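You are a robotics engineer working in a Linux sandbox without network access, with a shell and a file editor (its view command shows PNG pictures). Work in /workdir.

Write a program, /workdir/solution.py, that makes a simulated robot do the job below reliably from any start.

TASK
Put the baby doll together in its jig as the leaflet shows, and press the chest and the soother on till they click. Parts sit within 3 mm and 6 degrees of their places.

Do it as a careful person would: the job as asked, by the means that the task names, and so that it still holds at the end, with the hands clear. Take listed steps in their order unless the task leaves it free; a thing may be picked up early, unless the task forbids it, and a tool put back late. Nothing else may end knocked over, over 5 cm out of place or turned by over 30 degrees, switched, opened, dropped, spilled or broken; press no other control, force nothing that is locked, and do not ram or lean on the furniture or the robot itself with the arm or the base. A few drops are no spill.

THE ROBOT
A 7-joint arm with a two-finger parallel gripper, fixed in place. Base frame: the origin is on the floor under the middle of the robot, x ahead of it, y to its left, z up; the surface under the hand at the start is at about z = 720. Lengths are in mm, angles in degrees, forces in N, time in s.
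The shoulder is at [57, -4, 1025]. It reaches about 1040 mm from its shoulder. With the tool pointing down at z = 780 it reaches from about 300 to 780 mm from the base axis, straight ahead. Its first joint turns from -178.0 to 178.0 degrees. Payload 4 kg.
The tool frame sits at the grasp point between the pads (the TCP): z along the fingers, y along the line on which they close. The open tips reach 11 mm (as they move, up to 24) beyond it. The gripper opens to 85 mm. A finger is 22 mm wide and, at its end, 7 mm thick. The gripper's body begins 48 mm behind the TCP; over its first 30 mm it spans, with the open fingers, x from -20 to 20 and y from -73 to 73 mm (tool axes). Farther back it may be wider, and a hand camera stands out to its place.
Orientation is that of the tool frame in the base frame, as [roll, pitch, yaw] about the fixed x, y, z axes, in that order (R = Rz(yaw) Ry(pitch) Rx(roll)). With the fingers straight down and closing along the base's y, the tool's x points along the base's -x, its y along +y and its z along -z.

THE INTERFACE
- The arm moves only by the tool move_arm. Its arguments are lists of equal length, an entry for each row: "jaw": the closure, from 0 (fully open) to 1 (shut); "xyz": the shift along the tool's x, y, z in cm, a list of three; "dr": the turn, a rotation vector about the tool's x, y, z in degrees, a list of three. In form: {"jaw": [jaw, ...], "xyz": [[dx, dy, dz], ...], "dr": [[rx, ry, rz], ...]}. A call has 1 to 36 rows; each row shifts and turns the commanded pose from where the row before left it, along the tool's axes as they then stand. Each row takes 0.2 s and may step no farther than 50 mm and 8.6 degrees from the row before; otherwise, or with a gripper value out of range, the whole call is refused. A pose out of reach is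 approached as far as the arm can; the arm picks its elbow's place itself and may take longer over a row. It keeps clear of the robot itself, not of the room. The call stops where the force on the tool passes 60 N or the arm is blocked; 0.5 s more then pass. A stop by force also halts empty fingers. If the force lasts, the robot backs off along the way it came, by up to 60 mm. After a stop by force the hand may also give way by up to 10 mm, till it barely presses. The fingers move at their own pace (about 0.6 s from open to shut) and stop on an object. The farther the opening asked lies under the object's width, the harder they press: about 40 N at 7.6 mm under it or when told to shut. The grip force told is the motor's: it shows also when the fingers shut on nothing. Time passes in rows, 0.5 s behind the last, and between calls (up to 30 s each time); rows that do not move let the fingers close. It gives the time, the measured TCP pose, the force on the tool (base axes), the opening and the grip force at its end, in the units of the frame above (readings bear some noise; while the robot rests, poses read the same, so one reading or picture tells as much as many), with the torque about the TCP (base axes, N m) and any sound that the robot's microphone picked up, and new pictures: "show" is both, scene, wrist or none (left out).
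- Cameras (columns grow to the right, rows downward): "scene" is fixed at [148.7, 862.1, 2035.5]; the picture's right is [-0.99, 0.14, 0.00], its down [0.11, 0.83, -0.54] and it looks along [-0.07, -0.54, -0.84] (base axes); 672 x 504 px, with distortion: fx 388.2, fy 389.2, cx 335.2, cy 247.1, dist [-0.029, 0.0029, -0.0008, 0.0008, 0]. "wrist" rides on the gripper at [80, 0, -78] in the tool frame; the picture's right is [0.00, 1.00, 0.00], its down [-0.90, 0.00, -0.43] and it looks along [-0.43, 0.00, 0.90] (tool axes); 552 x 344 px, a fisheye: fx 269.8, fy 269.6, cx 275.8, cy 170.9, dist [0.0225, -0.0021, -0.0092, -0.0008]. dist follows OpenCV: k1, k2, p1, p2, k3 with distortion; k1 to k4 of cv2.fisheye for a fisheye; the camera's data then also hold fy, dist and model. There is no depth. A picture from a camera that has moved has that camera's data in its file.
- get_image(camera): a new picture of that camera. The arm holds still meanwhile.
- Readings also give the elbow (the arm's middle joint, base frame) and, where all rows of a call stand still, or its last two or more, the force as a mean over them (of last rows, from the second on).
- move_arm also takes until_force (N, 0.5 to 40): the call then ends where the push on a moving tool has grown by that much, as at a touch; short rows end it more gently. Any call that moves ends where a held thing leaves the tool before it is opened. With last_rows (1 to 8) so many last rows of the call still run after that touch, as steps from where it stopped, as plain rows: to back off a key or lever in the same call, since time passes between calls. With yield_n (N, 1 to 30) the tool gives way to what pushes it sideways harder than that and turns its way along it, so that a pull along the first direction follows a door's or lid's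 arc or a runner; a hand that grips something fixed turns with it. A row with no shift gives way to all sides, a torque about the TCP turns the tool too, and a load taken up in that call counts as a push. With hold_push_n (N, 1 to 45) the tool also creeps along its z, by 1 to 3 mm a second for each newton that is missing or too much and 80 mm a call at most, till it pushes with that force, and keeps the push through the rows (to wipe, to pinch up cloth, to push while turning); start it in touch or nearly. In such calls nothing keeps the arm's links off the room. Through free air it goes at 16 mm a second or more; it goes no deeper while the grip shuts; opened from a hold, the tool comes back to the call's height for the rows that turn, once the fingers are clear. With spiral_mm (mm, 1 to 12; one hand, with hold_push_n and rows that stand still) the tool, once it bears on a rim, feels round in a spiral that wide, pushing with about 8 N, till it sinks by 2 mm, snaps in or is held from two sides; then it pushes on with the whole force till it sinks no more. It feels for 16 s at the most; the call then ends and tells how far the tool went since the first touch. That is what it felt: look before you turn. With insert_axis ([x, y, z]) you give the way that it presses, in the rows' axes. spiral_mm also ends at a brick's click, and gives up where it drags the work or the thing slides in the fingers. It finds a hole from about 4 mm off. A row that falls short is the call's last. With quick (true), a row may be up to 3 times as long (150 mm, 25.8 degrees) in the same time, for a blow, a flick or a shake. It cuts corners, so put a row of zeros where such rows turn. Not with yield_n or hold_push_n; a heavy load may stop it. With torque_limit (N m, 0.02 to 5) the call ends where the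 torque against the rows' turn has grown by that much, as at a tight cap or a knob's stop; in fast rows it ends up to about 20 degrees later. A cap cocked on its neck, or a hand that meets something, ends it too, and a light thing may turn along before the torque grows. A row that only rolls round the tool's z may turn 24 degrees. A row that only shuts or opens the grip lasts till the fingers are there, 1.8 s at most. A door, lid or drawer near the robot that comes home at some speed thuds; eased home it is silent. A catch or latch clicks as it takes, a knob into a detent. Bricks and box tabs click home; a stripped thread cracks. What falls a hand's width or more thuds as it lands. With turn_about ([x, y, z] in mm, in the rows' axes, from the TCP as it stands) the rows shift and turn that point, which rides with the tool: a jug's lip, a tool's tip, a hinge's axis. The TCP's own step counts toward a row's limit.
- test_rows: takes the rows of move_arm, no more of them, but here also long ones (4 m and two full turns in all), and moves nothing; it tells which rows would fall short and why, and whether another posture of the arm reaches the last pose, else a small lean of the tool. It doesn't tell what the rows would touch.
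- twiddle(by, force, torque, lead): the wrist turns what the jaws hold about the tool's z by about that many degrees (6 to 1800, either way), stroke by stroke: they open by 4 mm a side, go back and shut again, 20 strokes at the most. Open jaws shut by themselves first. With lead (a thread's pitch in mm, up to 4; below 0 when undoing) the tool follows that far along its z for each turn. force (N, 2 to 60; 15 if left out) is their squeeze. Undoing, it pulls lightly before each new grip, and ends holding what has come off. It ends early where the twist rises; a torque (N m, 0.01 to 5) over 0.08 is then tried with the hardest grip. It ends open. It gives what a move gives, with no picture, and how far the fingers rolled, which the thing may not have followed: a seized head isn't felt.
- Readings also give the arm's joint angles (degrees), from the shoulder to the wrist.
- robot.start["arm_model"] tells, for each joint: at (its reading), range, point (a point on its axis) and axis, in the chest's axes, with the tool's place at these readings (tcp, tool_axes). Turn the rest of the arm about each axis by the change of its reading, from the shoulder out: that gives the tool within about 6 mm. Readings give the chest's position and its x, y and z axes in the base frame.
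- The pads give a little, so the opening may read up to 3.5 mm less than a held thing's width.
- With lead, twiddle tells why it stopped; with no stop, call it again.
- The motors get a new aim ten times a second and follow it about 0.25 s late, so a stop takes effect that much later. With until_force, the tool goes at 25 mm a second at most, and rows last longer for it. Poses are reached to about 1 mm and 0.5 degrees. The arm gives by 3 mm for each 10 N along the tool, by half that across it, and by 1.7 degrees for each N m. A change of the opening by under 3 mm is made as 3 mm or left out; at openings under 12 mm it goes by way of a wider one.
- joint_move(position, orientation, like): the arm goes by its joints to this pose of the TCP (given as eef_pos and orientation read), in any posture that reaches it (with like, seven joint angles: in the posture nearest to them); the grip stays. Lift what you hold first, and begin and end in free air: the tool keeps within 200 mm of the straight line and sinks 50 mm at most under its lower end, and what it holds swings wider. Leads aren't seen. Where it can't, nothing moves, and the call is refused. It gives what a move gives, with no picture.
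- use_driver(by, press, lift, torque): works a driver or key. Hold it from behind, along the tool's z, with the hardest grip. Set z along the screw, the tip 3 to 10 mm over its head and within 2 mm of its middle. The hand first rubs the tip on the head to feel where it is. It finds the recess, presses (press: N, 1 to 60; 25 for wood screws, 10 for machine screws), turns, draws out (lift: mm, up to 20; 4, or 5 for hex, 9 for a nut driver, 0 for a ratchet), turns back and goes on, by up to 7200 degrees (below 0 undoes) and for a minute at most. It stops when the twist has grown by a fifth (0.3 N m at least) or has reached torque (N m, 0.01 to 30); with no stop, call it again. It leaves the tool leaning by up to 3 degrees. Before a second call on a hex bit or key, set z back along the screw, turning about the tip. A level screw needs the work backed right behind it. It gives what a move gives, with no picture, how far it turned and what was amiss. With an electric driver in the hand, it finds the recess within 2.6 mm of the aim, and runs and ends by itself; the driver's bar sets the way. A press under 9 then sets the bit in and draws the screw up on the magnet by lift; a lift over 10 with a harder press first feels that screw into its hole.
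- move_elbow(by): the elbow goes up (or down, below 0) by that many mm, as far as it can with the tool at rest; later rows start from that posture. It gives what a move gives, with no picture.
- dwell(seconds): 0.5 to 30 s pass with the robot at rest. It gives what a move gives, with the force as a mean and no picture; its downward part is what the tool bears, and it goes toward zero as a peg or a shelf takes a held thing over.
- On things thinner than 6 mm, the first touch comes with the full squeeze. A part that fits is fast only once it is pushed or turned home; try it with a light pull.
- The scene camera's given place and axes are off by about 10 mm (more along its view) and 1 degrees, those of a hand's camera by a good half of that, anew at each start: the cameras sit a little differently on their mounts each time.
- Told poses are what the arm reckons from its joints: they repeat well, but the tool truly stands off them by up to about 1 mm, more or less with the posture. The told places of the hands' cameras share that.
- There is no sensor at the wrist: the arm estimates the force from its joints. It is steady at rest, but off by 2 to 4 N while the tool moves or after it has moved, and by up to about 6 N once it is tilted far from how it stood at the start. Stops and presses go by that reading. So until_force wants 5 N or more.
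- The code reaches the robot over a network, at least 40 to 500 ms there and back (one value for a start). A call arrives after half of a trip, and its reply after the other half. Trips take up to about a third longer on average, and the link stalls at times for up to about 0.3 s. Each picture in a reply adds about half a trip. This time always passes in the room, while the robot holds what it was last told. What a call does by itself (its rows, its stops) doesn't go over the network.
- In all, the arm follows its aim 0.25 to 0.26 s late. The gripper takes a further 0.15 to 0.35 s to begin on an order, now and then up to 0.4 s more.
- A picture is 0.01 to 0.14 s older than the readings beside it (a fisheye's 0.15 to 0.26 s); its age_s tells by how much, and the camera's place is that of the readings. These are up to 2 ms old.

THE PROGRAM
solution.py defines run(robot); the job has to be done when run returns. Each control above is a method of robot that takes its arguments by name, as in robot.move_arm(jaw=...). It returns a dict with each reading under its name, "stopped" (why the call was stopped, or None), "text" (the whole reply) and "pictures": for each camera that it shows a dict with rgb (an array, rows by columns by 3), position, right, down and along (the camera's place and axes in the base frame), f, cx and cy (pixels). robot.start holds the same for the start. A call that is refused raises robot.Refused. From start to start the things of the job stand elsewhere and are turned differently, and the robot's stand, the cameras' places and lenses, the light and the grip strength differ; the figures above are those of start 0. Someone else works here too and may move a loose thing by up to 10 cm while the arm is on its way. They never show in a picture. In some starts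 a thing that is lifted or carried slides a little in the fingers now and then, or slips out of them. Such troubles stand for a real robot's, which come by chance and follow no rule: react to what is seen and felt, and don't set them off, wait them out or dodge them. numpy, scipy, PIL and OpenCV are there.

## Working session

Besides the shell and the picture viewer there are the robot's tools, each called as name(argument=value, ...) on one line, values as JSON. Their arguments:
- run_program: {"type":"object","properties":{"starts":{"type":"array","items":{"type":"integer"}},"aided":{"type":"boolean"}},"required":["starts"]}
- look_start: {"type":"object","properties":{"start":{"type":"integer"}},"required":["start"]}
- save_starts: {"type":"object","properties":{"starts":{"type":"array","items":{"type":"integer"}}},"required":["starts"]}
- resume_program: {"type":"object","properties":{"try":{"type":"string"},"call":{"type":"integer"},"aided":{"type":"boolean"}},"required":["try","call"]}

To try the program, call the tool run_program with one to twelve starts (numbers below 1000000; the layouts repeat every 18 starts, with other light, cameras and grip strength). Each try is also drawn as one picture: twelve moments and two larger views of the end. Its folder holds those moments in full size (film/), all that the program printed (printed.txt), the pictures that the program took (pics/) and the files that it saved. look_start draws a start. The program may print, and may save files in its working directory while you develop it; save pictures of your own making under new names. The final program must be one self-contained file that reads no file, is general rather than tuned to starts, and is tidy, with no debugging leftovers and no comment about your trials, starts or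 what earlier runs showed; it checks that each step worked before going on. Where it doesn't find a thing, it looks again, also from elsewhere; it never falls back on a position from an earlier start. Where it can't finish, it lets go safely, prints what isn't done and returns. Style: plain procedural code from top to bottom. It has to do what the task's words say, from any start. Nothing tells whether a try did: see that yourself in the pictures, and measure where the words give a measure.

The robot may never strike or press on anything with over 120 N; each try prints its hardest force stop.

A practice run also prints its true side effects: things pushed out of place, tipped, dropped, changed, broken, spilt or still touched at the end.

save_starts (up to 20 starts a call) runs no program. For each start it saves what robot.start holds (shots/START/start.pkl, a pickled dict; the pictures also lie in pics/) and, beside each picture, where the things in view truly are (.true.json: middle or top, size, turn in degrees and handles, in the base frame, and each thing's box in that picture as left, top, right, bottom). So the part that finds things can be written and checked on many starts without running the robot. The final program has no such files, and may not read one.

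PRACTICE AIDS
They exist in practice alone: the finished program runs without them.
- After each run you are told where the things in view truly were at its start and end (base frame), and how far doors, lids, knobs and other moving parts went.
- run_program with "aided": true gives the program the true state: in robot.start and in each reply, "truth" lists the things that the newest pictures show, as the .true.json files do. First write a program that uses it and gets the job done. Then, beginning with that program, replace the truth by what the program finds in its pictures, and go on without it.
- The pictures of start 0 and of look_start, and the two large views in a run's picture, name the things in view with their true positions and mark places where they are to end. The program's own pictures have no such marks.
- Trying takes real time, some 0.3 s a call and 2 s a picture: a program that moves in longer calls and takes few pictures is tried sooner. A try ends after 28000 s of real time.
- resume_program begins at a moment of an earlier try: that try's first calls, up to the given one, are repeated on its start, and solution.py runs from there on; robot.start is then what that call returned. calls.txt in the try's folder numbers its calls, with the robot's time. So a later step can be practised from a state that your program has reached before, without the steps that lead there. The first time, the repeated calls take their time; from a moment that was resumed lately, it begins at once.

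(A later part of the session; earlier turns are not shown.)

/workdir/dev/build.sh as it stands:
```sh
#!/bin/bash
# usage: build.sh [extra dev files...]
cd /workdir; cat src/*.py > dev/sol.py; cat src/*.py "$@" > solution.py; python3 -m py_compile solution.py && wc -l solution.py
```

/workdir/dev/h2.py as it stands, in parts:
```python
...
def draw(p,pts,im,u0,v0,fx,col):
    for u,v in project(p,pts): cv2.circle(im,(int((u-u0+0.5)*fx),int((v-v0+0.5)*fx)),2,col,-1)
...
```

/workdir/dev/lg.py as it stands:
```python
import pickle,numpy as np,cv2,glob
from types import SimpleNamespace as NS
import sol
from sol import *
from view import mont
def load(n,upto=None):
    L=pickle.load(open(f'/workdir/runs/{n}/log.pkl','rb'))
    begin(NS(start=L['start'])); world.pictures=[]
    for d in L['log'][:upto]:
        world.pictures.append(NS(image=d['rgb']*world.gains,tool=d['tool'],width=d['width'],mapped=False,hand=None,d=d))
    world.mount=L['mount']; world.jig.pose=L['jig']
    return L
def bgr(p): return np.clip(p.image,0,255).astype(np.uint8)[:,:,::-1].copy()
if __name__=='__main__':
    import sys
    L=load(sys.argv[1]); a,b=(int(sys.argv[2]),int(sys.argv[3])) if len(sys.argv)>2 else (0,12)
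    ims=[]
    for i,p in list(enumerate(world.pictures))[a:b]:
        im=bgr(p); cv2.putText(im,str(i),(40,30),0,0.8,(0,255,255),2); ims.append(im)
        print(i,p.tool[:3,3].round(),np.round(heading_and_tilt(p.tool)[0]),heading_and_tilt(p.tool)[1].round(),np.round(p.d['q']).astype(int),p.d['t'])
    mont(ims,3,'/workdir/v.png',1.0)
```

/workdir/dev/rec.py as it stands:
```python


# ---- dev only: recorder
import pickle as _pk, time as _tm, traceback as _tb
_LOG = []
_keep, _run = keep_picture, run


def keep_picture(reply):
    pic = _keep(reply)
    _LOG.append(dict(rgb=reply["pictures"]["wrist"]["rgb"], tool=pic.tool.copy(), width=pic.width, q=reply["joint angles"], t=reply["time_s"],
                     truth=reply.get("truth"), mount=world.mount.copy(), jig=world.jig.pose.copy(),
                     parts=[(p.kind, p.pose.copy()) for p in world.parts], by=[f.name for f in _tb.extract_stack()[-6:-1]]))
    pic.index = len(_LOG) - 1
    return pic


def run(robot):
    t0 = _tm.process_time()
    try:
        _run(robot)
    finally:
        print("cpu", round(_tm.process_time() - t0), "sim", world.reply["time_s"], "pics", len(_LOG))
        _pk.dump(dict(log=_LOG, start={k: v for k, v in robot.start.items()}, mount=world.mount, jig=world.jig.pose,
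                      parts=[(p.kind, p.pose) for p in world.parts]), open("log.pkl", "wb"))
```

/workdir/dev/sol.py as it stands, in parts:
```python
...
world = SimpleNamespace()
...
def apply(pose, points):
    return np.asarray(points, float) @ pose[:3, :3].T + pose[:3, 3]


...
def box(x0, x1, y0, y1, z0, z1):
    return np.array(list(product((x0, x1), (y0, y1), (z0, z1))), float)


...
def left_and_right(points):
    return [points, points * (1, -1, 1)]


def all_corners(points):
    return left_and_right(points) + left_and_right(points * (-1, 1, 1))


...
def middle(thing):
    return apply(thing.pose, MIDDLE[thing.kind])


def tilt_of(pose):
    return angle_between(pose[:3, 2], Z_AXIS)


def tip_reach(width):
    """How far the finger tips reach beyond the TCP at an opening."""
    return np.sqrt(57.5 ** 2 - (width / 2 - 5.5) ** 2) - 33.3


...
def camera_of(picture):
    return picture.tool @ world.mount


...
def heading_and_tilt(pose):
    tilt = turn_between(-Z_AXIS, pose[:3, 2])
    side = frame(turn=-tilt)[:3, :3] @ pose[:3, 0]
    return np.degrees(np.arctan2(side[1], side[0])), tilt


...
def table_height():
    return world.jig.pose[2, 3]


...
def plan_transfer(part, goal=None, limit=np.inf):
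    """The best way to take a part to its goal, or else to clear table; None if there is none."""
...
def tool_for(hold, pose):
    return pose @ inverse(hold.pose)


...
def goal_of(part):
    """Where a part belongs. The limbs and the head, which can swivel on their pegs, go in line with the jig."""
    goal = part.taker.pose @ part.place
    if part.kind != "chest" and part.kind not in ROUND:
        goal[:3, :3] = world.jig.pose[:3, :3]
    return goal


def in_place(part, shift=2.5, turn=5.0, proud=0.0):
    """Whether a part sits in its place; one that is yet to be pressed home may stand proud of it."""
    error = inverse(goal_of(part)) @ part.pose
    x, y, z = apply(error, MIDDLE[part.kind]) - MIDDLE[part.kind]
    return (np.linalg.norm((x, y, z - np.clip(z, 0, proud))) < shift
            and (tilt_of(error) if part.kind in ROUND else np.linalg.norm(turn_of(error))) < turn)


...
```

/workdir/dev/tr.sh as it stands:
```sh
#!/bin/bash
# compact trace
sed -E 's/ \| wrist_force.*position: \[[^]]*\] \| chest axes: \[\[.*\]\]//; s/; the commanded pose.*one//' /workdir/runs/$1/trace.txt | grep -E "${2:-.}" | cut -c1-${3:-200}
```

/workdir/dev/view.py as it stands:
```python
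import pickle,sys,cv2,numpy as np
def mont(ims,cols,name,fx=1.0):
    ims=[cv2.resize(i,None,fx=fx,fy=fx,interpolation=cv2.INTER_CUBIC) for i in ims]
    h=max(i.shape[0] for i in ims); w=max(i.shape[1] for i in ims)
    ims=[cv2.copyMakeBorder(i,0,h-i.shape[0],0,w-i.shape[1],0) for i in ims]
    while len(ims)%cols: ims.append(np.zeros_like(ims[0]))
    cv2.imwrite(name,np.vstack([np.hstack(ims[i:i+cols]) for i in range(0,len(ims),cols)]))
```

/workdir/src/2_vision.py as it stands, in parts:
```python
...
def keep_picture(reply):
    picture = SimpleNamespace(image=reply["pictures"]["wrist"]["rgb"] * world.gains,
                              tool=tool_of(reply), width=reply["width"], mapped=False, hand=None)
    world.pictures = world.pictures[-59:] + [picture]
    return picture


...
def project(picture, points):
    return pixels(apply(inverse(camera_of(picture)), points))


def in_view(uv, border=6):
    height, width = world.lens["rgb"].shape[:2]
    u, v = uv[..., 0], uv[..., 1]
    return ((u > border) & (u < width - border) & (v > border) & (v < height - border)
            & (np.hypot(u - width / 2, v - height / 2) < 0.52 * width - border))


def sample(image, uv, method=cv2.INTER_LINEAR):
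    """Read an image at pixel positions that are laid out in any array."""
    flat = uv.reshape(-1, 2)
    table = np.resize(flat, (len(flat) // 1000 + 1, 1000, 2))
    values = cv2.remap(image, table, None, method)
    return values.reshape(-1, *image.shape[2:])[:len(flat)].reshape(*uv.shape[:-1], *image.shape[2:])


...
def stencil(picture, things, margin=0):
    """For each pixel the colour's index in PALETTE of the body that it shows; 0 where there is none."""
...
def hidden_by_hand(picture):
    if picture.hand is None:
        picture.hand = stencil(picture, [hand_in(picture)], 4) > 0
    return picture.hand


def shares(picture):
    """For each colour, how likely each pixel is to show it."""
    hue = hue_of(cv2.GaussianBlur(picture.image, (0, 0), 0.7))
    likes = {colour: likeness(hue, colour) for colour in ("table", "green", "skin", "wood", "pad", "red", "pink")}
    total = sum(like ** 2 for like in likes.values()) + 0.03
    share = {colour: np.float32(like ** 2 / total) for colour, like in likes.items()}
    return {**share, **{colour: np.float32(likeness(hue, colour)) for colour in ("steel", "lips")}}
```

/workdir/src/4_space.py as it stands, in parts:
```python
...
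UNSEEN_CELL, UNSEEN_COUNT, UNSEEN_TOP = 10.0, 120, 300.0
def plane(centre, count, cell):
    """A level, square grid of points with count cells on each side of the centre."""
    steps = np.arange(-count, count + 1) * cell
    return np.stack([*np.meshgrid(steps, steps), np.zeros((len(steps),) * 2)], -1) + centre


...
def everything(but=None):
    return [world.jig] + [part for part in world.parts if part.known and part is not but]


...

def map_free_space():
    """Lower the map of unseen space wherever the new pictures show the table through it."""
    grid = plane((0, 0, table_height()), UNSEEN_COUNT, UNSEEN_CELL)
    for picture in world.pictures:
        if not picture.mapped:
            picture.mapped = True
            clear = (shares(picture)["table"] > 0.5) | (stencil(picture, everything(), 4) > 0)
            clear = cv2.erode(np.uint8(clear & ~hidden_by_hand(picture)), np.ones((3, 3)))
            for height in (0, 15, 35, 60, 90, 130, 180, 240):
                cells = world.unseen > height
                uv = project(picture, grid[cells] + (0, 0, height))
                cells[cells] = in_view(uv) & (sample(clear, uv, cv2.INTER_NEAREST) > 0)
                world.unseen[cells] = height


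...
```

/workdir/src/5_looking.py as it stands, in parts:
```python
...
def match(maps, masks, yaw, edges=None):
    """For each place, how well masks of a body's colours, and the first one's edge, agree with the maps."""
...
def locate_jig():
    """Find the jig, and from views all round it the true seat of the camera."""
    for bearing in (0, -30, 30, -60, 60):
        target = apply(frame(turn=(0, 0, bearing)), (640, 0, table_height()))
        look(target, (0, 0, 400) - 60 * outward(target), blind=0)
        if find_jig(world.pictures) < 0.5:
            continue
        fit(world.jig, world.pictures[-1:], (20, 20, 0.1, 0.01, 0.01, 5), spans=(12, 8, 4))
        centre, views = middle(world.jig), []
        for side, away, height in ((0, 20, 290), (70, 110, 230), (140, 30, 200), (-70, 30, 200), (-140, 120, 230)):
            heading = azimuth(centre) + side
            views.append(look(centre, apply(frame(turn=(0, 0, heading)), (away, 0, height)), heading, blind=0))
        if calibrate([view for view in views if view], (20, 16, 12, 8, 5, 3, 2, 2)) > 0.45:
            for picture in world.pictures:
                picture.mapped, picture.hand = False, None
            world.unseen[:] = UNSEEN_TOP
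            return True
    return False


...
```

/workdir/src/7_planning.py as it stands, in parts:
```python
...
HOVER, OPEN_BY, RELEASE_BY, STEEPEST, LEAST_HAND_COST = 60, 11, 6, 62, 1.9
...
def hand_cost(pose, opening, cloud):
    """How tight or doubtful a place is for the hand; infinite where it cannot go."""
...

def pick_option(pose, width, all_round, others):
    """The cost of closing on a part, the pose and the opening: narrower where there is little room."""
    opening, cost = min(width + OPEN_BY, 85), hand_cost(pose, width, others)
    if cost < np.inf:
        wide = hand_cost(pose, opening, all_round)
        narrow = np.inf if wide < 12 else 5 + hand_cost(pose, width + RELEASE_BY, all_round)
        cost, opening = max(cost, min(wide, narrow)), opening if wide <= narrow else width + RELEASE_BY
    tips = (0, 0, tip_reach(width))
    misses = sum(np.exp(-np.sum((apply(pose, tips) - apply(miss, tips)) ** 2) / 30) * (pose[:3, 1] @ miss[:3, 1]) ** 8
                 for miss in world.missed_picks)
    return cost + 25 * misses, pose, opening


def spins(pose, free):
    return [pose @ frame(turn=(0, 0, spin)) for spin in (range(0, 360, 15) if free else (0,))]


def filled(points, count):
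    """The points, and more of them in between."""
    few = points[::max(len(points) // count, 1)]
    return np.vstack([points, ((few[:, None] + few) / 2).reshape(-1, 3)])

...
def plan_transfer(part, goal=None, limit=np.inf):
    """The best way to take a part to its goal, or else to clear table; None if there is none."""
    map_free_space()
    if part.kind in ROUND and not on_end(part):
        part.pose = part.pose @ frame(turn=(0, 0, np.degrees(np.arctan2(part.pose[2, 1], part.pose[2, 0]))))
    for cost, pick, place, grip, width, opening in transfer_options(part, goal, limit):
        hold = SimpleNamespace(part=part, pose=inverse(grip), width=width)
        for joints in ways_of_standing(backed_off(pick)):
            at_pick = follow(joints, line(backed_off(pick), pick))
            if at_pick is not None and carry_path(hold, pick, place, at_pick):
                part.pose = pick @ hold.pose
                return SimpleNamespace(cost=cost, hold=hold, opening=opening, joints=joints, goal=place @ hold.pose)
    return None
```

View /workdir/runs/019_start105/film.png

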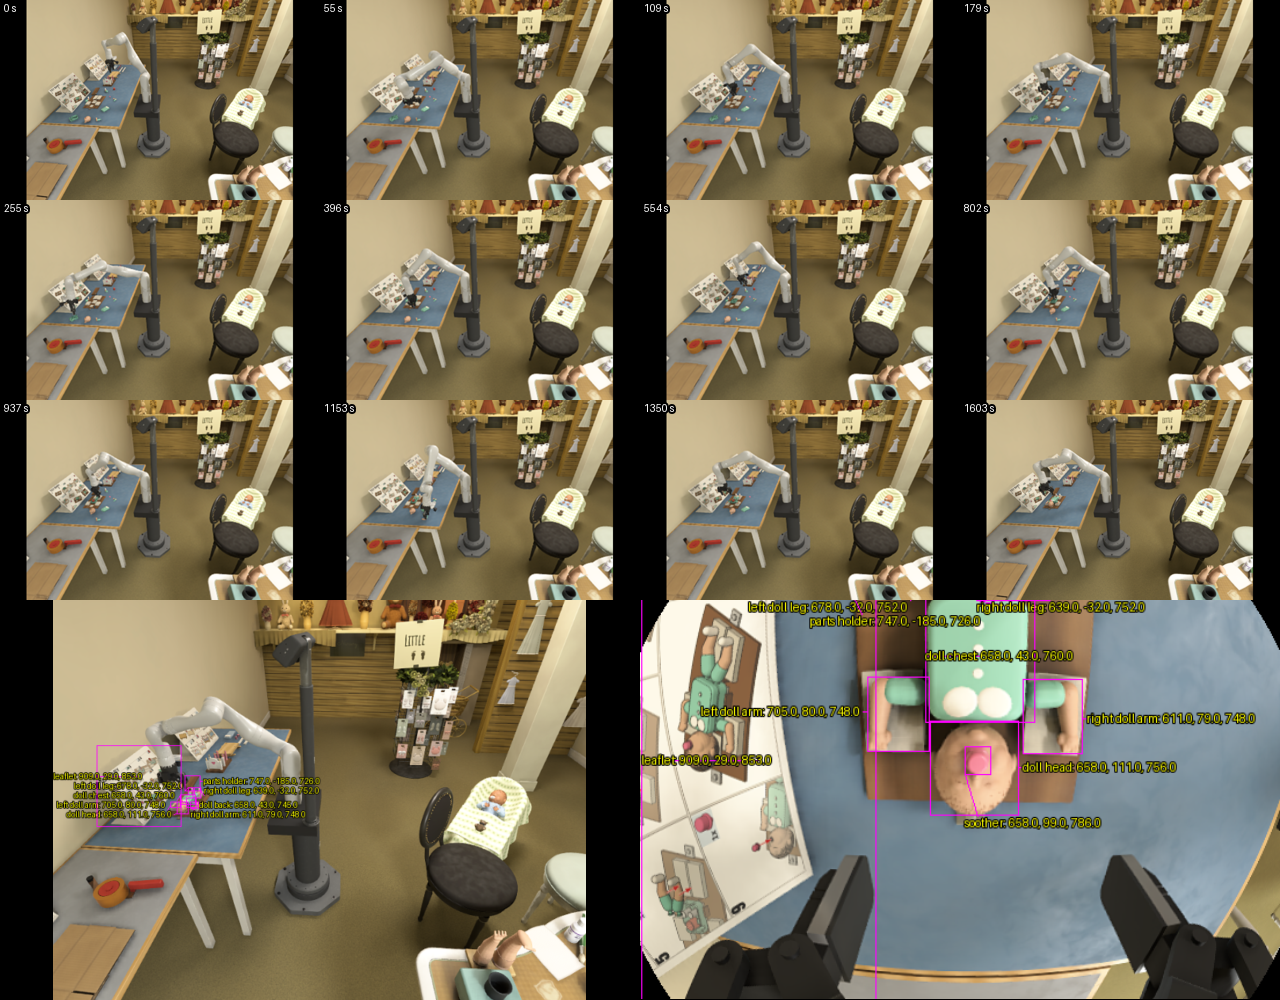

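```bash
cd /workdir; awk '$0~/ 44[4-9]\.| 45[0-2]\.| 58[3-9]\./' runs/019_start101/calls.txt | cut -c1-260 | head -30; head -3 runs/019_start101/calls.txt | cut -c1-300; dev/tr.sh 019_start101 "PLAN drum|PICK drum|EXAM drum" 200; cd dev; python3 lg.py 019_start101 65 71
```

```text
182 444.7 s move_arm
183 446.0 s move_arm
184 449.4 s move_arm
185 451.4 s move_arm
237 583.4 s move_arm
238 586.8 s move_arm
239 588.8 s move_arm
1 2.9 s move_arm
2 3.9 s move_arm
3 11.7 s move_arm
[276 p40] EXAM drum True  at [687.0, -78.0, 732.0] tilt 89
[437 p68] EXAM drum True  at [687.0, -78.0, 733.0] tilt 90
[437 p68] PLAN drum aside 1.0s cost 31 pick [688.0, -99.0, 746.0] h94 t42 grip [13.5, 0.0, 33.8] place [520.0, -167.0, 754.0] h90 t48 parttilt 0
[451 p69] PICK drum False w 36.5 f 0.0
[472 p73] EXAM drum True  at [687.0, -79.0, 733.0] tilt 90
[568 p93] EXAM drum True  at [687.0, -78.0, 733.0] tilt 89
[568 p93] PLAN drum aside 2.8s cost 37 pick [688.0, -100.0, 748.0] h-87 t17 grip [14.2, -0.0, 35.0] place [520.0, -171.0, 760.0] h-90 t60 parttilt 12
[589 p94] PICK drum False w 37.1 f 0.1
[612 p98] EXAM drum True  at [687.0, -79.0, 733.0] tilt 88
[708 p118] EXAM drum True  at [687.0, -78.0, 733.0] tilt 90
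[708 p118] PLAN drum aside 2.2s cost 39 pick [688.0, -92.0, 746.0] h94 t42 grip [13.6, 0.0, 26.6] place [520.0, -166.0, 747.0] h90 t48 parttilt 0
[724 p119] PICK drum False w 36.5 f 0.0
[743 p123] EXAM drum True  at [687.0, -78.0, 733.0] tilt 89
[836 p143] EXAM drum True  at [687.0, -78.0, 733.0] tilt 89
[836 p143] PLAN drum aside 1.8s cost 46 pick [688.0, -99.0, 752.0] h-86 t29 grip [18.8, -0.0, 33.9] place [520.0, -161.0, 754.0] h-90 t60 parttilt 0
[856 p144] PICK drum True w 25.5 f 28.8
[881 p146] EXAM drum True level at [520.0, -180.0, 733.0] tilt 0
[881 p146] PLAN drum doll 4.9s cost 15 pick [520.0, -179.0, 766.0] h90 t12 grip [0.8, 0.0, 46.1] place [658.0, 106.0, 782.0] h90 t12 parttilt 0
[902 p147] PICK drum True w 25.5 f 28.7
[930 p150] EXAM drum True  OFF [0.5, -0.8, 0.4] [1.9, 1.5, -179.8]
65 [696. -97. 832.] 90.0 [-0. -0.  0.] [-19  60 -28  54  25  71  86] 422.0
66 [ 678. -150.  800.] 75.0 [37. -9.  0.] [-45  73 -44  51   4  71  99] 426.1
67 [ 651. -118.  822.] 135.0 [ 0. -0.  0.] [-29  58 -40  67  36  67 124] 431.8
68 [723. -21. 803.] 120.0 [-10.  -6.   0.] [ -9  61 -29  60  40  64  96] 437.0
69 [ 691. -138.  791.] 94.0 [41.  3. -0.] [-31  88 -45  11   8 104 114] 444.7
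70 [696. -97. 833.] 90.0 [ 0.  0. -0.] [-20  60 -31  54  28  72  85] 456.7
```

View /workdir/v.png

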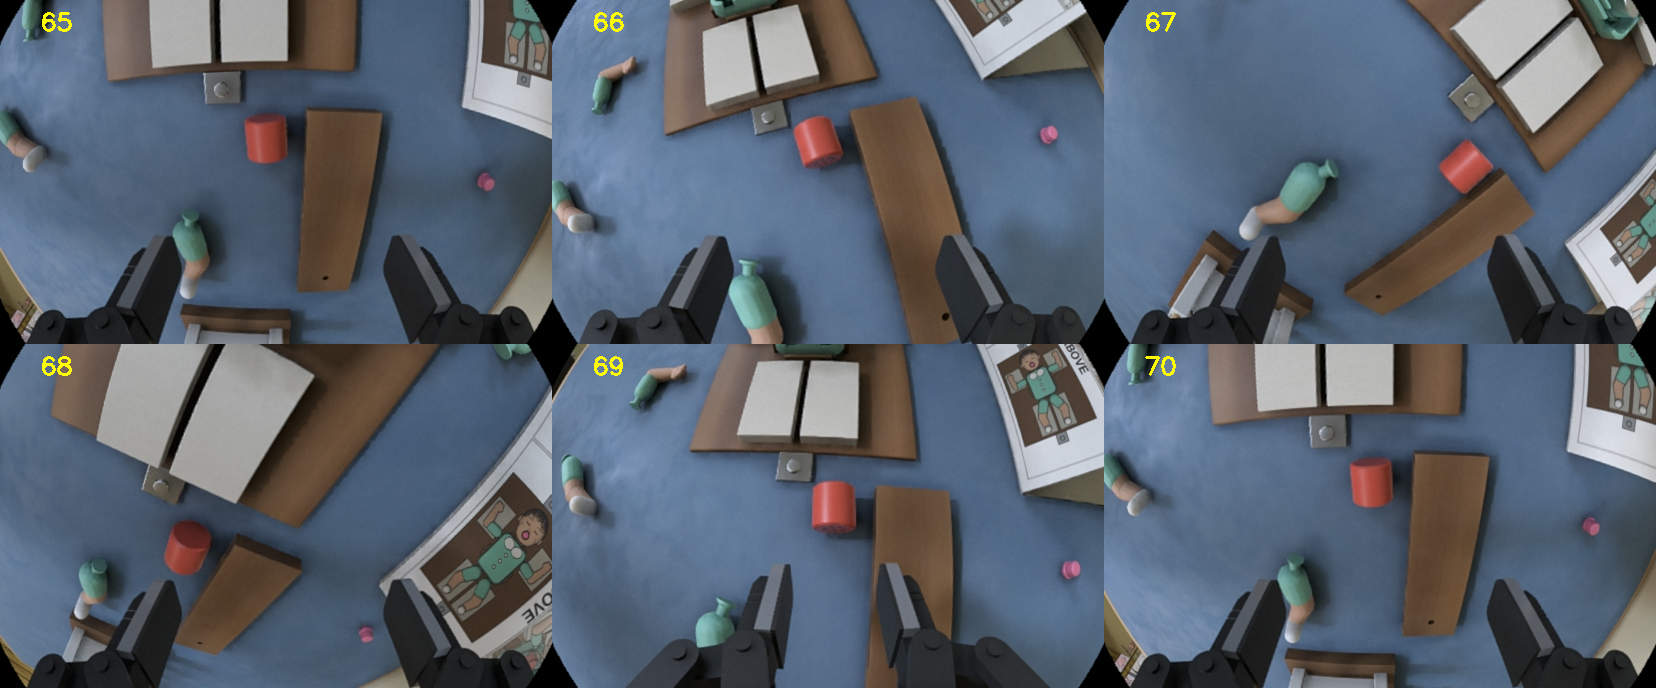

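```bash
cd /workdir; rm -rf src_old; cp -r src src_old; python3 - <<'E'
def sub(f,a,b):
    s=open(f).read(); assert s.count(a)==1,(f,a,s.count(a)); open(f,'w').write(s.replace(a,b))
sub('src/2_vision.py','mapped=False, hand=None','clear=None, hand=None')
sub('src/5_looking.py','picture.mapped, picture.hand = False, None','picture.clear = picture.hand = None')
sub('src/4_space.py','''def map_free_space():
    """Lower the map of unseen space wherever the new pictures show the table through it."""
    grid = plane((0, 0, table_height()), UNSEEN_COUNT, UNSEEN_CELL)
    for picture in world.pictures:
        if not picture.mapped:
            picture.mapped = True
            clear = (shares(picture)["table"] > 0.5) | (stencil(picture, everything(), 4) > 0)
            clear = cv2.erode(np.uint8(clear & ~hidden_by_hand(picture)), np.ones((3, 3)))
            for height in (0, 15, 35, 60, 90, 130, 180, 240):
                cells = world.unseen > height
                uv = project(picture, grid[cells] + (0, 0, height))
                cells[cells] = in_view(uv) & (sample(clear, uv, cv2.INTER_NEAREST) > 0)
                world.unseen[cells] = height
''','''def seen_free(picture, points):
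    """For each point, whether a picture shows the table or something known through it."""
    if picture.clear is None:
        clear = (shares(picture)["table"] > 0.5) | (stencil(picture, everything(), 4) > 0)
        picture.clear = cv2.erode(np.uint8(clear & ~hidden_by_hand(picture)), np.ones((3, 3)))
    uv = project(picture, points)
    return in_view(uv) & (sample(picture.clear, uv, cv2.INTER_NEAREST) > 0)


def map_free_space():
    """Lower the map of unseen space wherever the new pictures show it to be free."""
    grid = plane((0, 0, table_height()), UNSEEN_COUNT, UNSEEN_CELL)
    for picture in [picture for picture in world.pictures if picture.clear is None]:
        for height in (0, 15, 35, 60, 90, 130, 180, 240):
            cells = world.unseen > height
            cells[cells] = seen_free(picture, grid[cells] + (0, 0, height))
            world.unseen[cells] = height
''')
s=open('src/4_space.py').read()
s+='''

def blind_tips(pose, width):
    """The share of the finger tips' corners that the last close views do not show to be free."""
    reach = tip_reach(width)
    points = apply(pose, np.vstack(left_and_right(box(-11, 11, width / 2, width / 2 + 8, reach, reach)[::2])))
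    return np.mean(~np.any([seen_free(view, points) for view in world.views], axis=0))
'''
open('src/4_space.py','w').write(s)
sub('src/7_planning.py','''    opening, cost = min(width + OPEN_BY, 85), hand_cost(pose, width, others)
    if cost < np.inf:
        wide = hand_cost(pose, opening, all_round)
        narrow = np.inf if wide < 12 else 5 + hand_cost(pose, width + RELEASE_BY, all_round)
''','''    def approach_cost(opening):
        return hand_cost(pose, opening, all_round) + 80 * blind_tips(pose, opening)

    opening, cost = min(width + OPEN_BY, 85), hand_cost(pose, width, others)
    if cost < np.inf:
        wide = approach_cost(opening)
        narrow = np.inf if wide < 12 else 5 + approach_cost(width + RELEASE_BY)
''')
sub('src/7_planning.py','''    """The best way to take a part to its goal, or else to clear table; None if there is none."""
    map_free_space()
''','''    """The best way to take a part to its goal, or else to clear table; None if there is none."""
    for view in world.views:
        view.clear = None
    map_free_space()
''')
E
sed -i 's/mapped=False/clear=None/' dev/*.py; dev/build.sh dev/rec.py dev/trace.py; cat dev/t5.py; cat dev/h4.py; grep -n "mapped" dev/*.py src/*.py
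```

```text
2022 solution.py
from d5 import *
import os,sol
def setup(n):
    L=load(n); f=f'/tmp/{n}.pkl'
    if os.path.exists(f):
        world.mount,world.jig.pose,ps=pickle.load(open(f,'rb'))
        for p,(pose,lv) in zip(world.parts,ps): p.pose,p.level,p.known=pose,lv,True
    else:
        recal(L); pics=world.pictures[1:]
        search(world.parts,pics,middle(world.jig),480,False) or search([p for p in world.parts if not p.known],pics,middle(world.jig),480,True)
        for p in world.parts:
            v=best_views(pics,middle(p),3)
            if not(refit(p,v) and p.level): search([p],v,middle(p),130,True); refit(p,v)
            if p.kind in('weight','drum') and p.pose[2,2]<0: flip(p)
        pickle.dump((world.mount,world.jig.pose,[(p.pose,p.level) for p in world.parts]),open(f,'wb'))
    world.reply=dict(world.reply); world.reply['joint angles']=L['log'][-1]['q']; world.aim=L['log'][-1]['tool']
    return L
def desc(pl): return f"{pl.cost:.0f}/{angle_between(tool_for(pl.hold,pl.hold.part.pose)[:3,2],-Z_AXIS):.0f}"
if __name__=='__main__':
  for n in RUNS[int(sys.argv[1])::2]:
    setup(n); out=[]; t0=time.time()
    def fake(plan,into):
        p=plan.hold.part; out.append(('' if into else 'S:')+p.kind[0]+p.kind.split()[-1][0]+desc(plan)+('' if into or tilt_of(plan.goal)<1 else f'(t{tilt_of(plan.goal):.0f})'))
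        p.pose=plan.goal; p.level=not into
        if not into: p.pose=turned(p.pose,turn_between(p.pose[:3,2],Z_AXIS),middle(p)); p.pose[2,3]=table_height()
        return True
    sol.transfer=fake; sol.inspect=lambda p: True
    for p in world.parts:
        p.set_down=False
        for a in range(4):
            advance(p,30+6*a)
            if p.placed: break
        else: out.append('FAIL '+p.kind); p.pose=goal_of(p); p.placed=True
    print(n[-2:],*out,round(time.time()-t0),flush=True)
from lg import *
import time,sys
L=load('016_start1',18); d=L['log'][18]; world.mount=d['mount']; world.jig.pose=d['jig']
for p,(k,pose) in zip(world.parts,d['parts']): p.pose=pose; p.known=True
world.reply=dict(world.reply); world.reply['joint angles']=L['log'][17]['q']; world.aim=L['log'][17]['tool']
so=world.parts[10]; J=world.jig.pose
def show(name,goal=None):
    t=time.time(); pl=plan_transfer(so,goal)
    if pl is None: return print(name,'None',round(time.time()-t))
    pick=tool_for(pl.hold,so.pose); g=inverse(pl.hold.pose); w=pl.hold.width
    tip=apply(g,(0,0,tip_reach(w))); cp=apply(pl.hold.pose,(0,0,13))
    print(name,f"cost {pl.cost:.0f} tilt {180-tilt_of(pick):.0f} contact in tool {cp[0]:.0f},{tip_reach(w)-cp[2]:.1f} w {w} open {pl.opening} gaps {clearance(hand_shape(round(pl.opening)),pick,obstacles(everything())):.1f} {clearance(hand_shape(round(w)),pick,obstacles(everything(so))):.1f} goal tilt {tilt_of(pl.goal):.0f} {time.time()-t:.0f}s",flush=True)
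if sys.argv[1]=='0':
    show('wedged')
    so.pose=J@frame((-41.7,-27.7,20.6),(180,0,0)); show('upside')
    so.pose=J@frame((-18,28.4,4.6)); show('channel')
    so.pose=J@frame((10,0,11.9)); show('pad')
    so.pose=frame((520,200,720.7)); show('table'); 
    so.pose=frame((520,200,736.7),(180,0,0)); show('table upside'); 
    so.pose=frame((520,200,728.5),(0,98,0)); show('table lying'); 
    so.pose=L['log'][78]['parts'][10][1]; show('lying on pad')
else:
    rng=np.random.default_rng(1); n=0
    while n<14:
        x,y=rng.uniform(-100,120),rng.uniform(-80,80)
        ring=apply(J,lathe(np.array((x,y,0)),Z_AXIS,(0,6.3),(0,3)))
        h=ground_at(ring,[world.jig])-table_height()
        near=ground_at(apply(J,lathe(np.array((x,y,0)),Z_AXIS,(0,13))),[world.jig])-table_height()
        if h.max()>5 or near.max()<12: continue
        n+=1; so.pose=J@frame((x,y,4.6)); show(f'{x:.0f},{y:.0f}')
```

```bash
cd /workdir/dev; nproc; cat > h6.py <<'E'
from lg import *
import re,sys,time,sol
real=sol.blind_tips
def go(run,only=None):
    L=load(run); pics=world.pictures; done=0
    for line_ in open(f'/workdir/runs/{run}/trace.txt'):
        m=re.match(r'\[\d+ p(\d+)\] PLAN (.*) (doll|aside) \S+ cost (\d+) pick \[(\S+), (\S+), (\S+)\]',line_)
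        if not m: continue
        n=int(m[1]); 
        if n+1>=len(L['log']) or (only and n not in only): continue
        d=L['log'][n+1]; world.mount=d['mount']; world.jig.pose=d['jig']
        for p,(k,pose) in zip(world.parts,d['parts']): p.pose=pose.copy(); p.known=True
        for p in world.parts: p.placed=in_place(p,5,15,4)
        pos=np.array([float(m[k]) for k in (5,6,7)])
        part=min((p for p in world.parts if p.kind==m[2]),key=lambda p:np.linalg.norm(middle(p)-pos))
        world.pictures=pics[1:n+1]
        world.reply=dict(world.reply); world.reply['joint angles']=L['log'][n]['q']; world.aim=L['log'][n]['tool']
        views=[p for p in pics[max(n-3,0):n+1] if 'examine' in p.d['by'] and np.linalg.norm((camera_of(p)[:3,3]-middle(part))[:2])<125] or pics[n-1:n+1]
        world.views=views; out=[]
        pose=part.pose.copy()
        for f in (lambda *a:0,real):
            sol.blind_tips=f; part.pose=pose.copy(); t=time.time()
            pl=plan_transfer(part,goal_of(part) if m[3]=='doll' else None, 80 if m[3]=='doll' else np.inf)
            if pl is None: out.append('None'); continue
            pick=tool_for(pl.hold,part.pose)
            out.append(f"{pl.cost:.0f} {pick[:3,3].round()} h{heading_and_tilt(pick)[0]:.0f} t{180-tilt_of(pick):.0f} o{pl.opening} b{real(pick,pl.opening):.2f}")
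        if out[0]!=out[1]: print(run,n,m[2],m[3],m[4],len(views),'|',out[0],'|',out[1],flush=True)
        done+=1
    print(run,done,'plans')
for a in sys.argv[1:]:
    r,*o=a.split(':'); go(r,[int(x) for x in o])
E
(timeout 560 python3 h6.py 018_start21:311 019_start101 019_start102 019_start103 019_start110 > /tmp/a.txt 2>&1 &) ; timeout 560 python3 h6.py 019_start104 019_start105 019_start107 019_start109 > /tmp/b.txt 2>&1; sleep 5; cat /tmp/a.txt /tmp/b.txt
```

```text
2
018_start21 1 plans
019_start101 68 drum aside 31 2 | 31 [688. -99. 746.] h94 t42 o36.8 b0.25 | 46 [687. -83. 747.] h-86 t18 o36.8 b0.12
019_start101 93 drum aside 37 2 | 30 [688. -96. 747.] h93 t41 o36.8 b0.25 | 43 [687. -83. 748.] h-87 t17 o31.8 b0.00
019_start101 118 drum aside 39 2 | 31 [688. -99. 746.] h94 t42 o36.8 b0.25 | 43 [687. -83. 747.] h-86 t18 o31.8 b0.00
019_start101 143 drum aside 46 2 | 30 [688. -96. 746.] h94 t41 o36.8 b0.25 | 43 [687. -83. 747.] h-86 t17 o31.8 b0.00
019_start101 162 left leg doll 9 2 | 9 [ 623. -178.  750.] h97 t0 o33.5 b0.25 | 20 [ 623. -178.  747.] h97 t0 o33.5 b0.12
019_start101 194 chest doll 8 2 | 8 [656. 283. 743.] h-85 t0 o68.4 b0.12 | 8 [656. 283. 741.] h95 t0 o68.4 b0.00
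019_start101 16 plans
019_start102 88 left leg doll 10 2 | 10 [586. -63. 749.] h98 t0 o33 b0.12 | 19 [583. -81. 749.] h65 t0 o29.5 b0.00
019_start102 123 chest aside 58 2 | 58 [796. 478. 739.] h48 t36 o85 b0.38 | 81 [796. 478. 739.] h48 t36 o81.4 b0.25
019_start102 14 plans
019_start103 53 right leg doll 8 2 | 8 [ 490. -166.  750.] h77 t0 o33.5 b0.12 | 18 [ 490. -166.  750.] h77 t0 o33.5 b0.12
019_start103 61 left leg doll 9 2 | 9 [ 613. -275.  750.] h81 t0 o33.5 b0.25 | 17 [ 604. -297.  750.] h-132 t0 o29.5 b0.00
019_start103 87 left arm doll 21 2 | 21 [544. 213. 749.] h26 t12 o29.4 b0.25 | 33 [551. 217. 753.] h-154 t24 o29.4 b0.00
019_start103 15 plans
019_start110 22 weight doll 18 2 | 17 [696. -51. 763.] h0 t12 o27 b0.50 | 18 [694. -51. 765.] h0 t0 o27 b0.00
019_start104 50 drum doll 15 2 | 15 [756. -74. 766.] h105 t12 o36.8 b0.50 | 17 [747. -75. 763.] h-0 t12 o36.8 b0.00
019_start104 66 left leg doll 9 2 | 9 [702. -24. 750.] h107 t0 o33.5 b0.12 | 17 [703. -26. 754.] h-73 t12 o33.5 b0.00
019_start104 13 plans
019_start105 51 weight doll 8 2 | 8 [ 705. -109.  765.] h105 t0 o27 b0.25 | 10 [ 705. -109.  765.] h-15 t0 o27 b0.00
019_start105 130 right leg doll 16 2 | 16 [755.  18. 752.] h-103 t0 o33.5 b0.25 | 24 [762. -24. 765.] h147 t0 o25.8 b0.00
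019_start105 18 plans
019_start107 68 left leg doll 10 2 | 10 [ 387. -514.  750.] h40 t0 o33 b0.25 | 21 [ 350. -524.  766.] h60 t0 o25.8 b0.00
019_start107 13 plans
019_start109 88 left leg doll 9 2 | 9 [ 611. -252.  749.] h-80 t0 o33.5 b0.12 | 15 [ 611. -250.  754.] h100 t12 o33.5 b0.00
019_start109 96 right arm doll 14 2 | 14 [749. 148. 748.] h-76 t12 o29.4 b0.12 | 16 [750. 145. 747.] h-76 t0 o29.4 b0.00
019_start109 104 left arm doll 19 2 | 19 [689. 196. 747.] h-176 t0 o29.4 b0.12 | 29 [689. 196. 746.] h-176 t0 o24.4 b0.00
019_start109 120 chest doll 19 2 | 19 [621. 307. 747.] h-115 t12 o68.4 b0.75 | 54 [621. 308. 744.] h-115 t12 o63.4 b0.38
019_start109 13 plans
```

```bash
cd /workdir/dev; sed -e 's/^        if out\[0\]!=out\[1\]: print/        print/' -e 's/^            out.append(f"{pl.cost/            if f is not real: draw(pick,pl.opening,part)\n&/' h6.py | sed -e 's/^def go(/IMS=[]\ndef draw(pick,w,part):\n    r=tip_reach(w); pts=apply(pick,np.vstack(left_and_right(box(-11,11,w\/2,w\/2+8,r,r)[::2])))\n    for v in world.views[-2:]:\n        ok=seen_free(v,pts); im=bgr(v); im[v.clear==0]=im[v.clear==0]\/\/2+np.uint8([0,0,100]); c=project(v,middle(part)).astype(int)\n        im=cv2.copyMakeBorder(im,100,100,100,100,0)[c[1]+20:c[1]+180,c[0]+20:c[0]+180]; im=cv2.resize(im,None,fx=2,fy=2)\n        for (a,b),o in zip((project(v,pts)-c+80)*2,ok): cv2.circle(im,(int(a),int(b)),2,(0,255,0) if o else (0,255,255),-1)\n        IMS.append(im)\ndef go(/' > h7.py; echo "mont(IMS,4,'/workdir/v.png')" >> h7.py; python3 h7.py 018_start21:311 019_start101:162 019_start103:53:87 019_start105:130 019_start107:68 019_start109:120 019_start102:123
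```

```text
018_start21 311 soother doll 55 2 | None | None
018_start21 1 plans
019_start101 162 left leg doll 9 2 | 9 [ 623. -178.  750.] h97 t0 o33.5 b0.25 | 20 [ 623. -178.  747.] h97 t0 o33.5 b0.12
019_start101 1 plans
019_start103 53 right leg doll 8 2 | 8 [ 490. -166.  750.] h77 t0 o33.5 b0.12 | 18 [ 490. -166.  750.] h77 t0 o33.5 b0.12
019_start103 87 left arm doll 21 2 | 21 [544. 213. 749.] h26 t12 o29.4 b0.25 | 33 [551. 217. 753.] h-154 t24 o29.4 b0.00
019_start103 2 plans
019_start105 130 right leg doll 16 2 | 16 [755.  18. 752.] h-103 t0 o33.5 b0.25 | 24 [762. -24. 765.] h147 t0 o25.8 b0.00
019_start105 1 plans
019_start107 68 left leg doll 10 2 | 10 [ 387. -514.  750.] h40 t0 o33 b0.25 | 21 [ 350. -524.  766.] h60 t0 o25.8 b0.00
019_start107 1 plans
019_start109 120 chest doll 19 2 | 19 [621. 307. 747.] h-115 t12 o68.4 b0.75 | 54 [621. 308. 744.] h-115 t12 o63.4 b0.38
019_start109 1 plans
019_start102 123 chest aside 58 2 | 58 [796. 478. 739.] h48 t36 o85 b0.38 | 81 [796. 478. 739.] h48 t36 o81.4 b0.25
019_start102 1 plans
```

View /workdir/v.png

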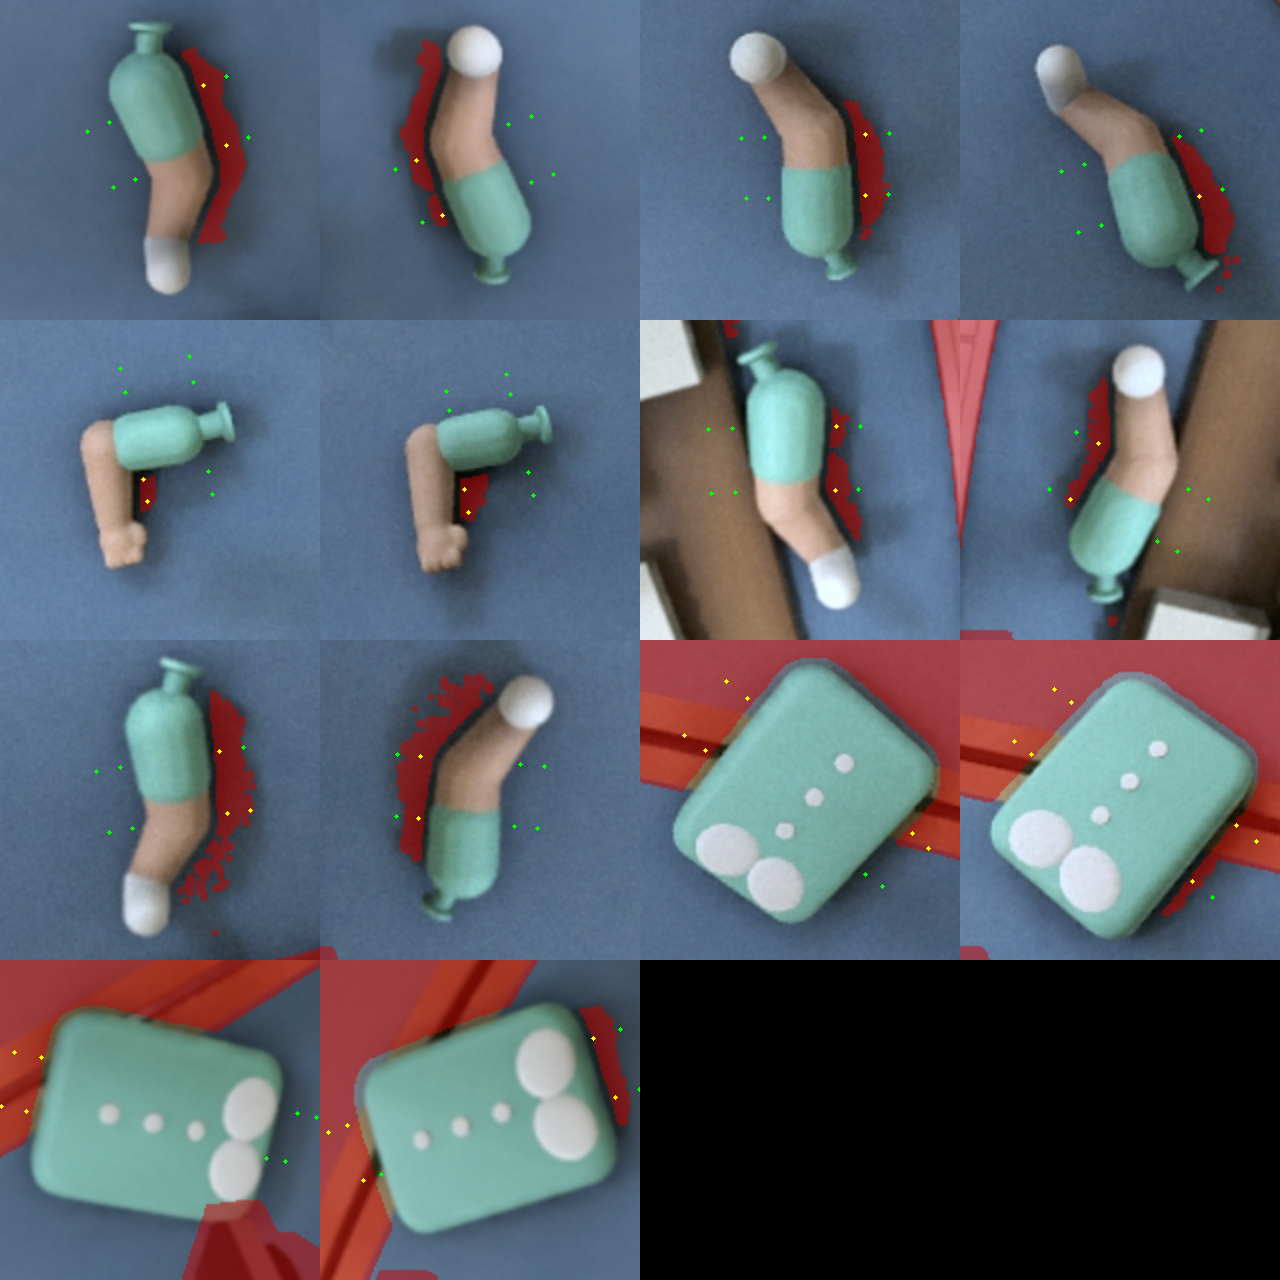

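```bash
cd /workdir; python3 - <<'E'
def sub(f,a,b):
    s=open(f).read(); assert s.count(a)==1,(f,a,s.count(a)); open(f,'w').write(s.replace(a,b))
sub('src/4_space.py','''    """The share of the finger tips' corners that the last close views do not show to be free."""
    reach = tip_reach(width)
    points = apply(pose, np.vstack(left_and_right(box(-11, 11, width / 2, width / 2 + 8, reach, reach)[::2])))
''','''    """The share of the finger tips' outer corners that the last close views do not show to be free."""
    points = apply(pose, np.vstack(all_corners(np.array((11.5, width / 2 + 8.5, tip_reach(width))))))
''')
s=open('src/7_planning.py').read()
a=s.index('def pick_option'); b=s.index('def spins')
s=s[:a]+'''def pick_option(pose, width, all_round, others):
    """The cost of closing on a part, the pose and the opening: narrower where there is little room.

    Where a pick has missed, like ones cost more, and so do finger tips over anything unknown."""
    misses = [miss for miss in world.missed_picks if np.linalg.norm((pose - miss)[:3, 3]) < 50]

    def approach_cost(opening):
        return hand_cost(pose, opening, all_round) + (100 * blind_tips(pose, opening) if misses else 0)

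    opening, cost = min(width + OPEN_BY, 85), hand_cost(pose, width, others)
    if cost < np.inf:
        wide = approach_cost(opening)
        narrow = np.inf if wide < 12 else 5 + approach_cost(width + RELEASE_BY)
        cost, opening = max(cost, min(wide, narrow)), opening if wide <= narrow else width + RELEASE_BY
    for miss in misses:
        apart = np.linalg.norm((pose - miss)[:3] @ (0, 0, tip_reach(width), 1))
        cost += 25 * np.exp(-apart ** 2 / 30) * (pose[:3, 1] @ miss[:3, 1]) ** 8
    return cost, pose, opening


'''+s[b:]
open('src/7_planning.py','w').write(s)
E
dev/build.sh dev/rec.py dev/trace.py; cd dev
python3 - <<'E'
s=open('h7.py').read()
a=s.index("        for f in (lambda"); b=s.index("        print(run,n")
s=s[:a]+'''        world.missed_picks=[]
        for k in range(3):
            part.pose=pose.copy(); t=time.time()
            pl=plan_transfer(part,goal_of(part),60) if part.kind=='soother' else None
            pl=pl or plan_transfer(part)
            if pl is None: out.append('None'); continue
            pick=tool_for(pl.hold,part.pose); draw(pick,pl.opening,part); world.missed_picks.append(pick)
            out.append(f"{pl.cost:.0f} {pick[:3,3].round()} h{heading_and_tilt(pick)[0]:.0f} t{180-tilt_of(pick):.0f} o{pl.opening} b{real(pick,pl.opening):.2f} end{tilt_of(pl.goal):.0f}")
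'''+s[b:].replace("out[0],'|',out[1]","*out").replace("mont(IMS,4","mont(IMS,6")
open('h7.py','w').write(s)
E
python3 h7.py 018_start21:311 019_start101:68
```

```text
2025 solution.py
018_start21 311 soother doll 55 2 | 68 [ 731. -114.  747.] h-90 t17 o23 b0.25 end24 None None
018_start21 1 plans
019_start101 68 drum aside 31 2 | 31 [688. -99. 746.] h94 t42 o36.8 b0.25 end0 53 [687. -82. 746.] h-86 t6 o31.8 b0.00 end24 68 [688. -92. 746.] h94 t42 o36.8 b0.25 end0
019_start101 1 plans
```

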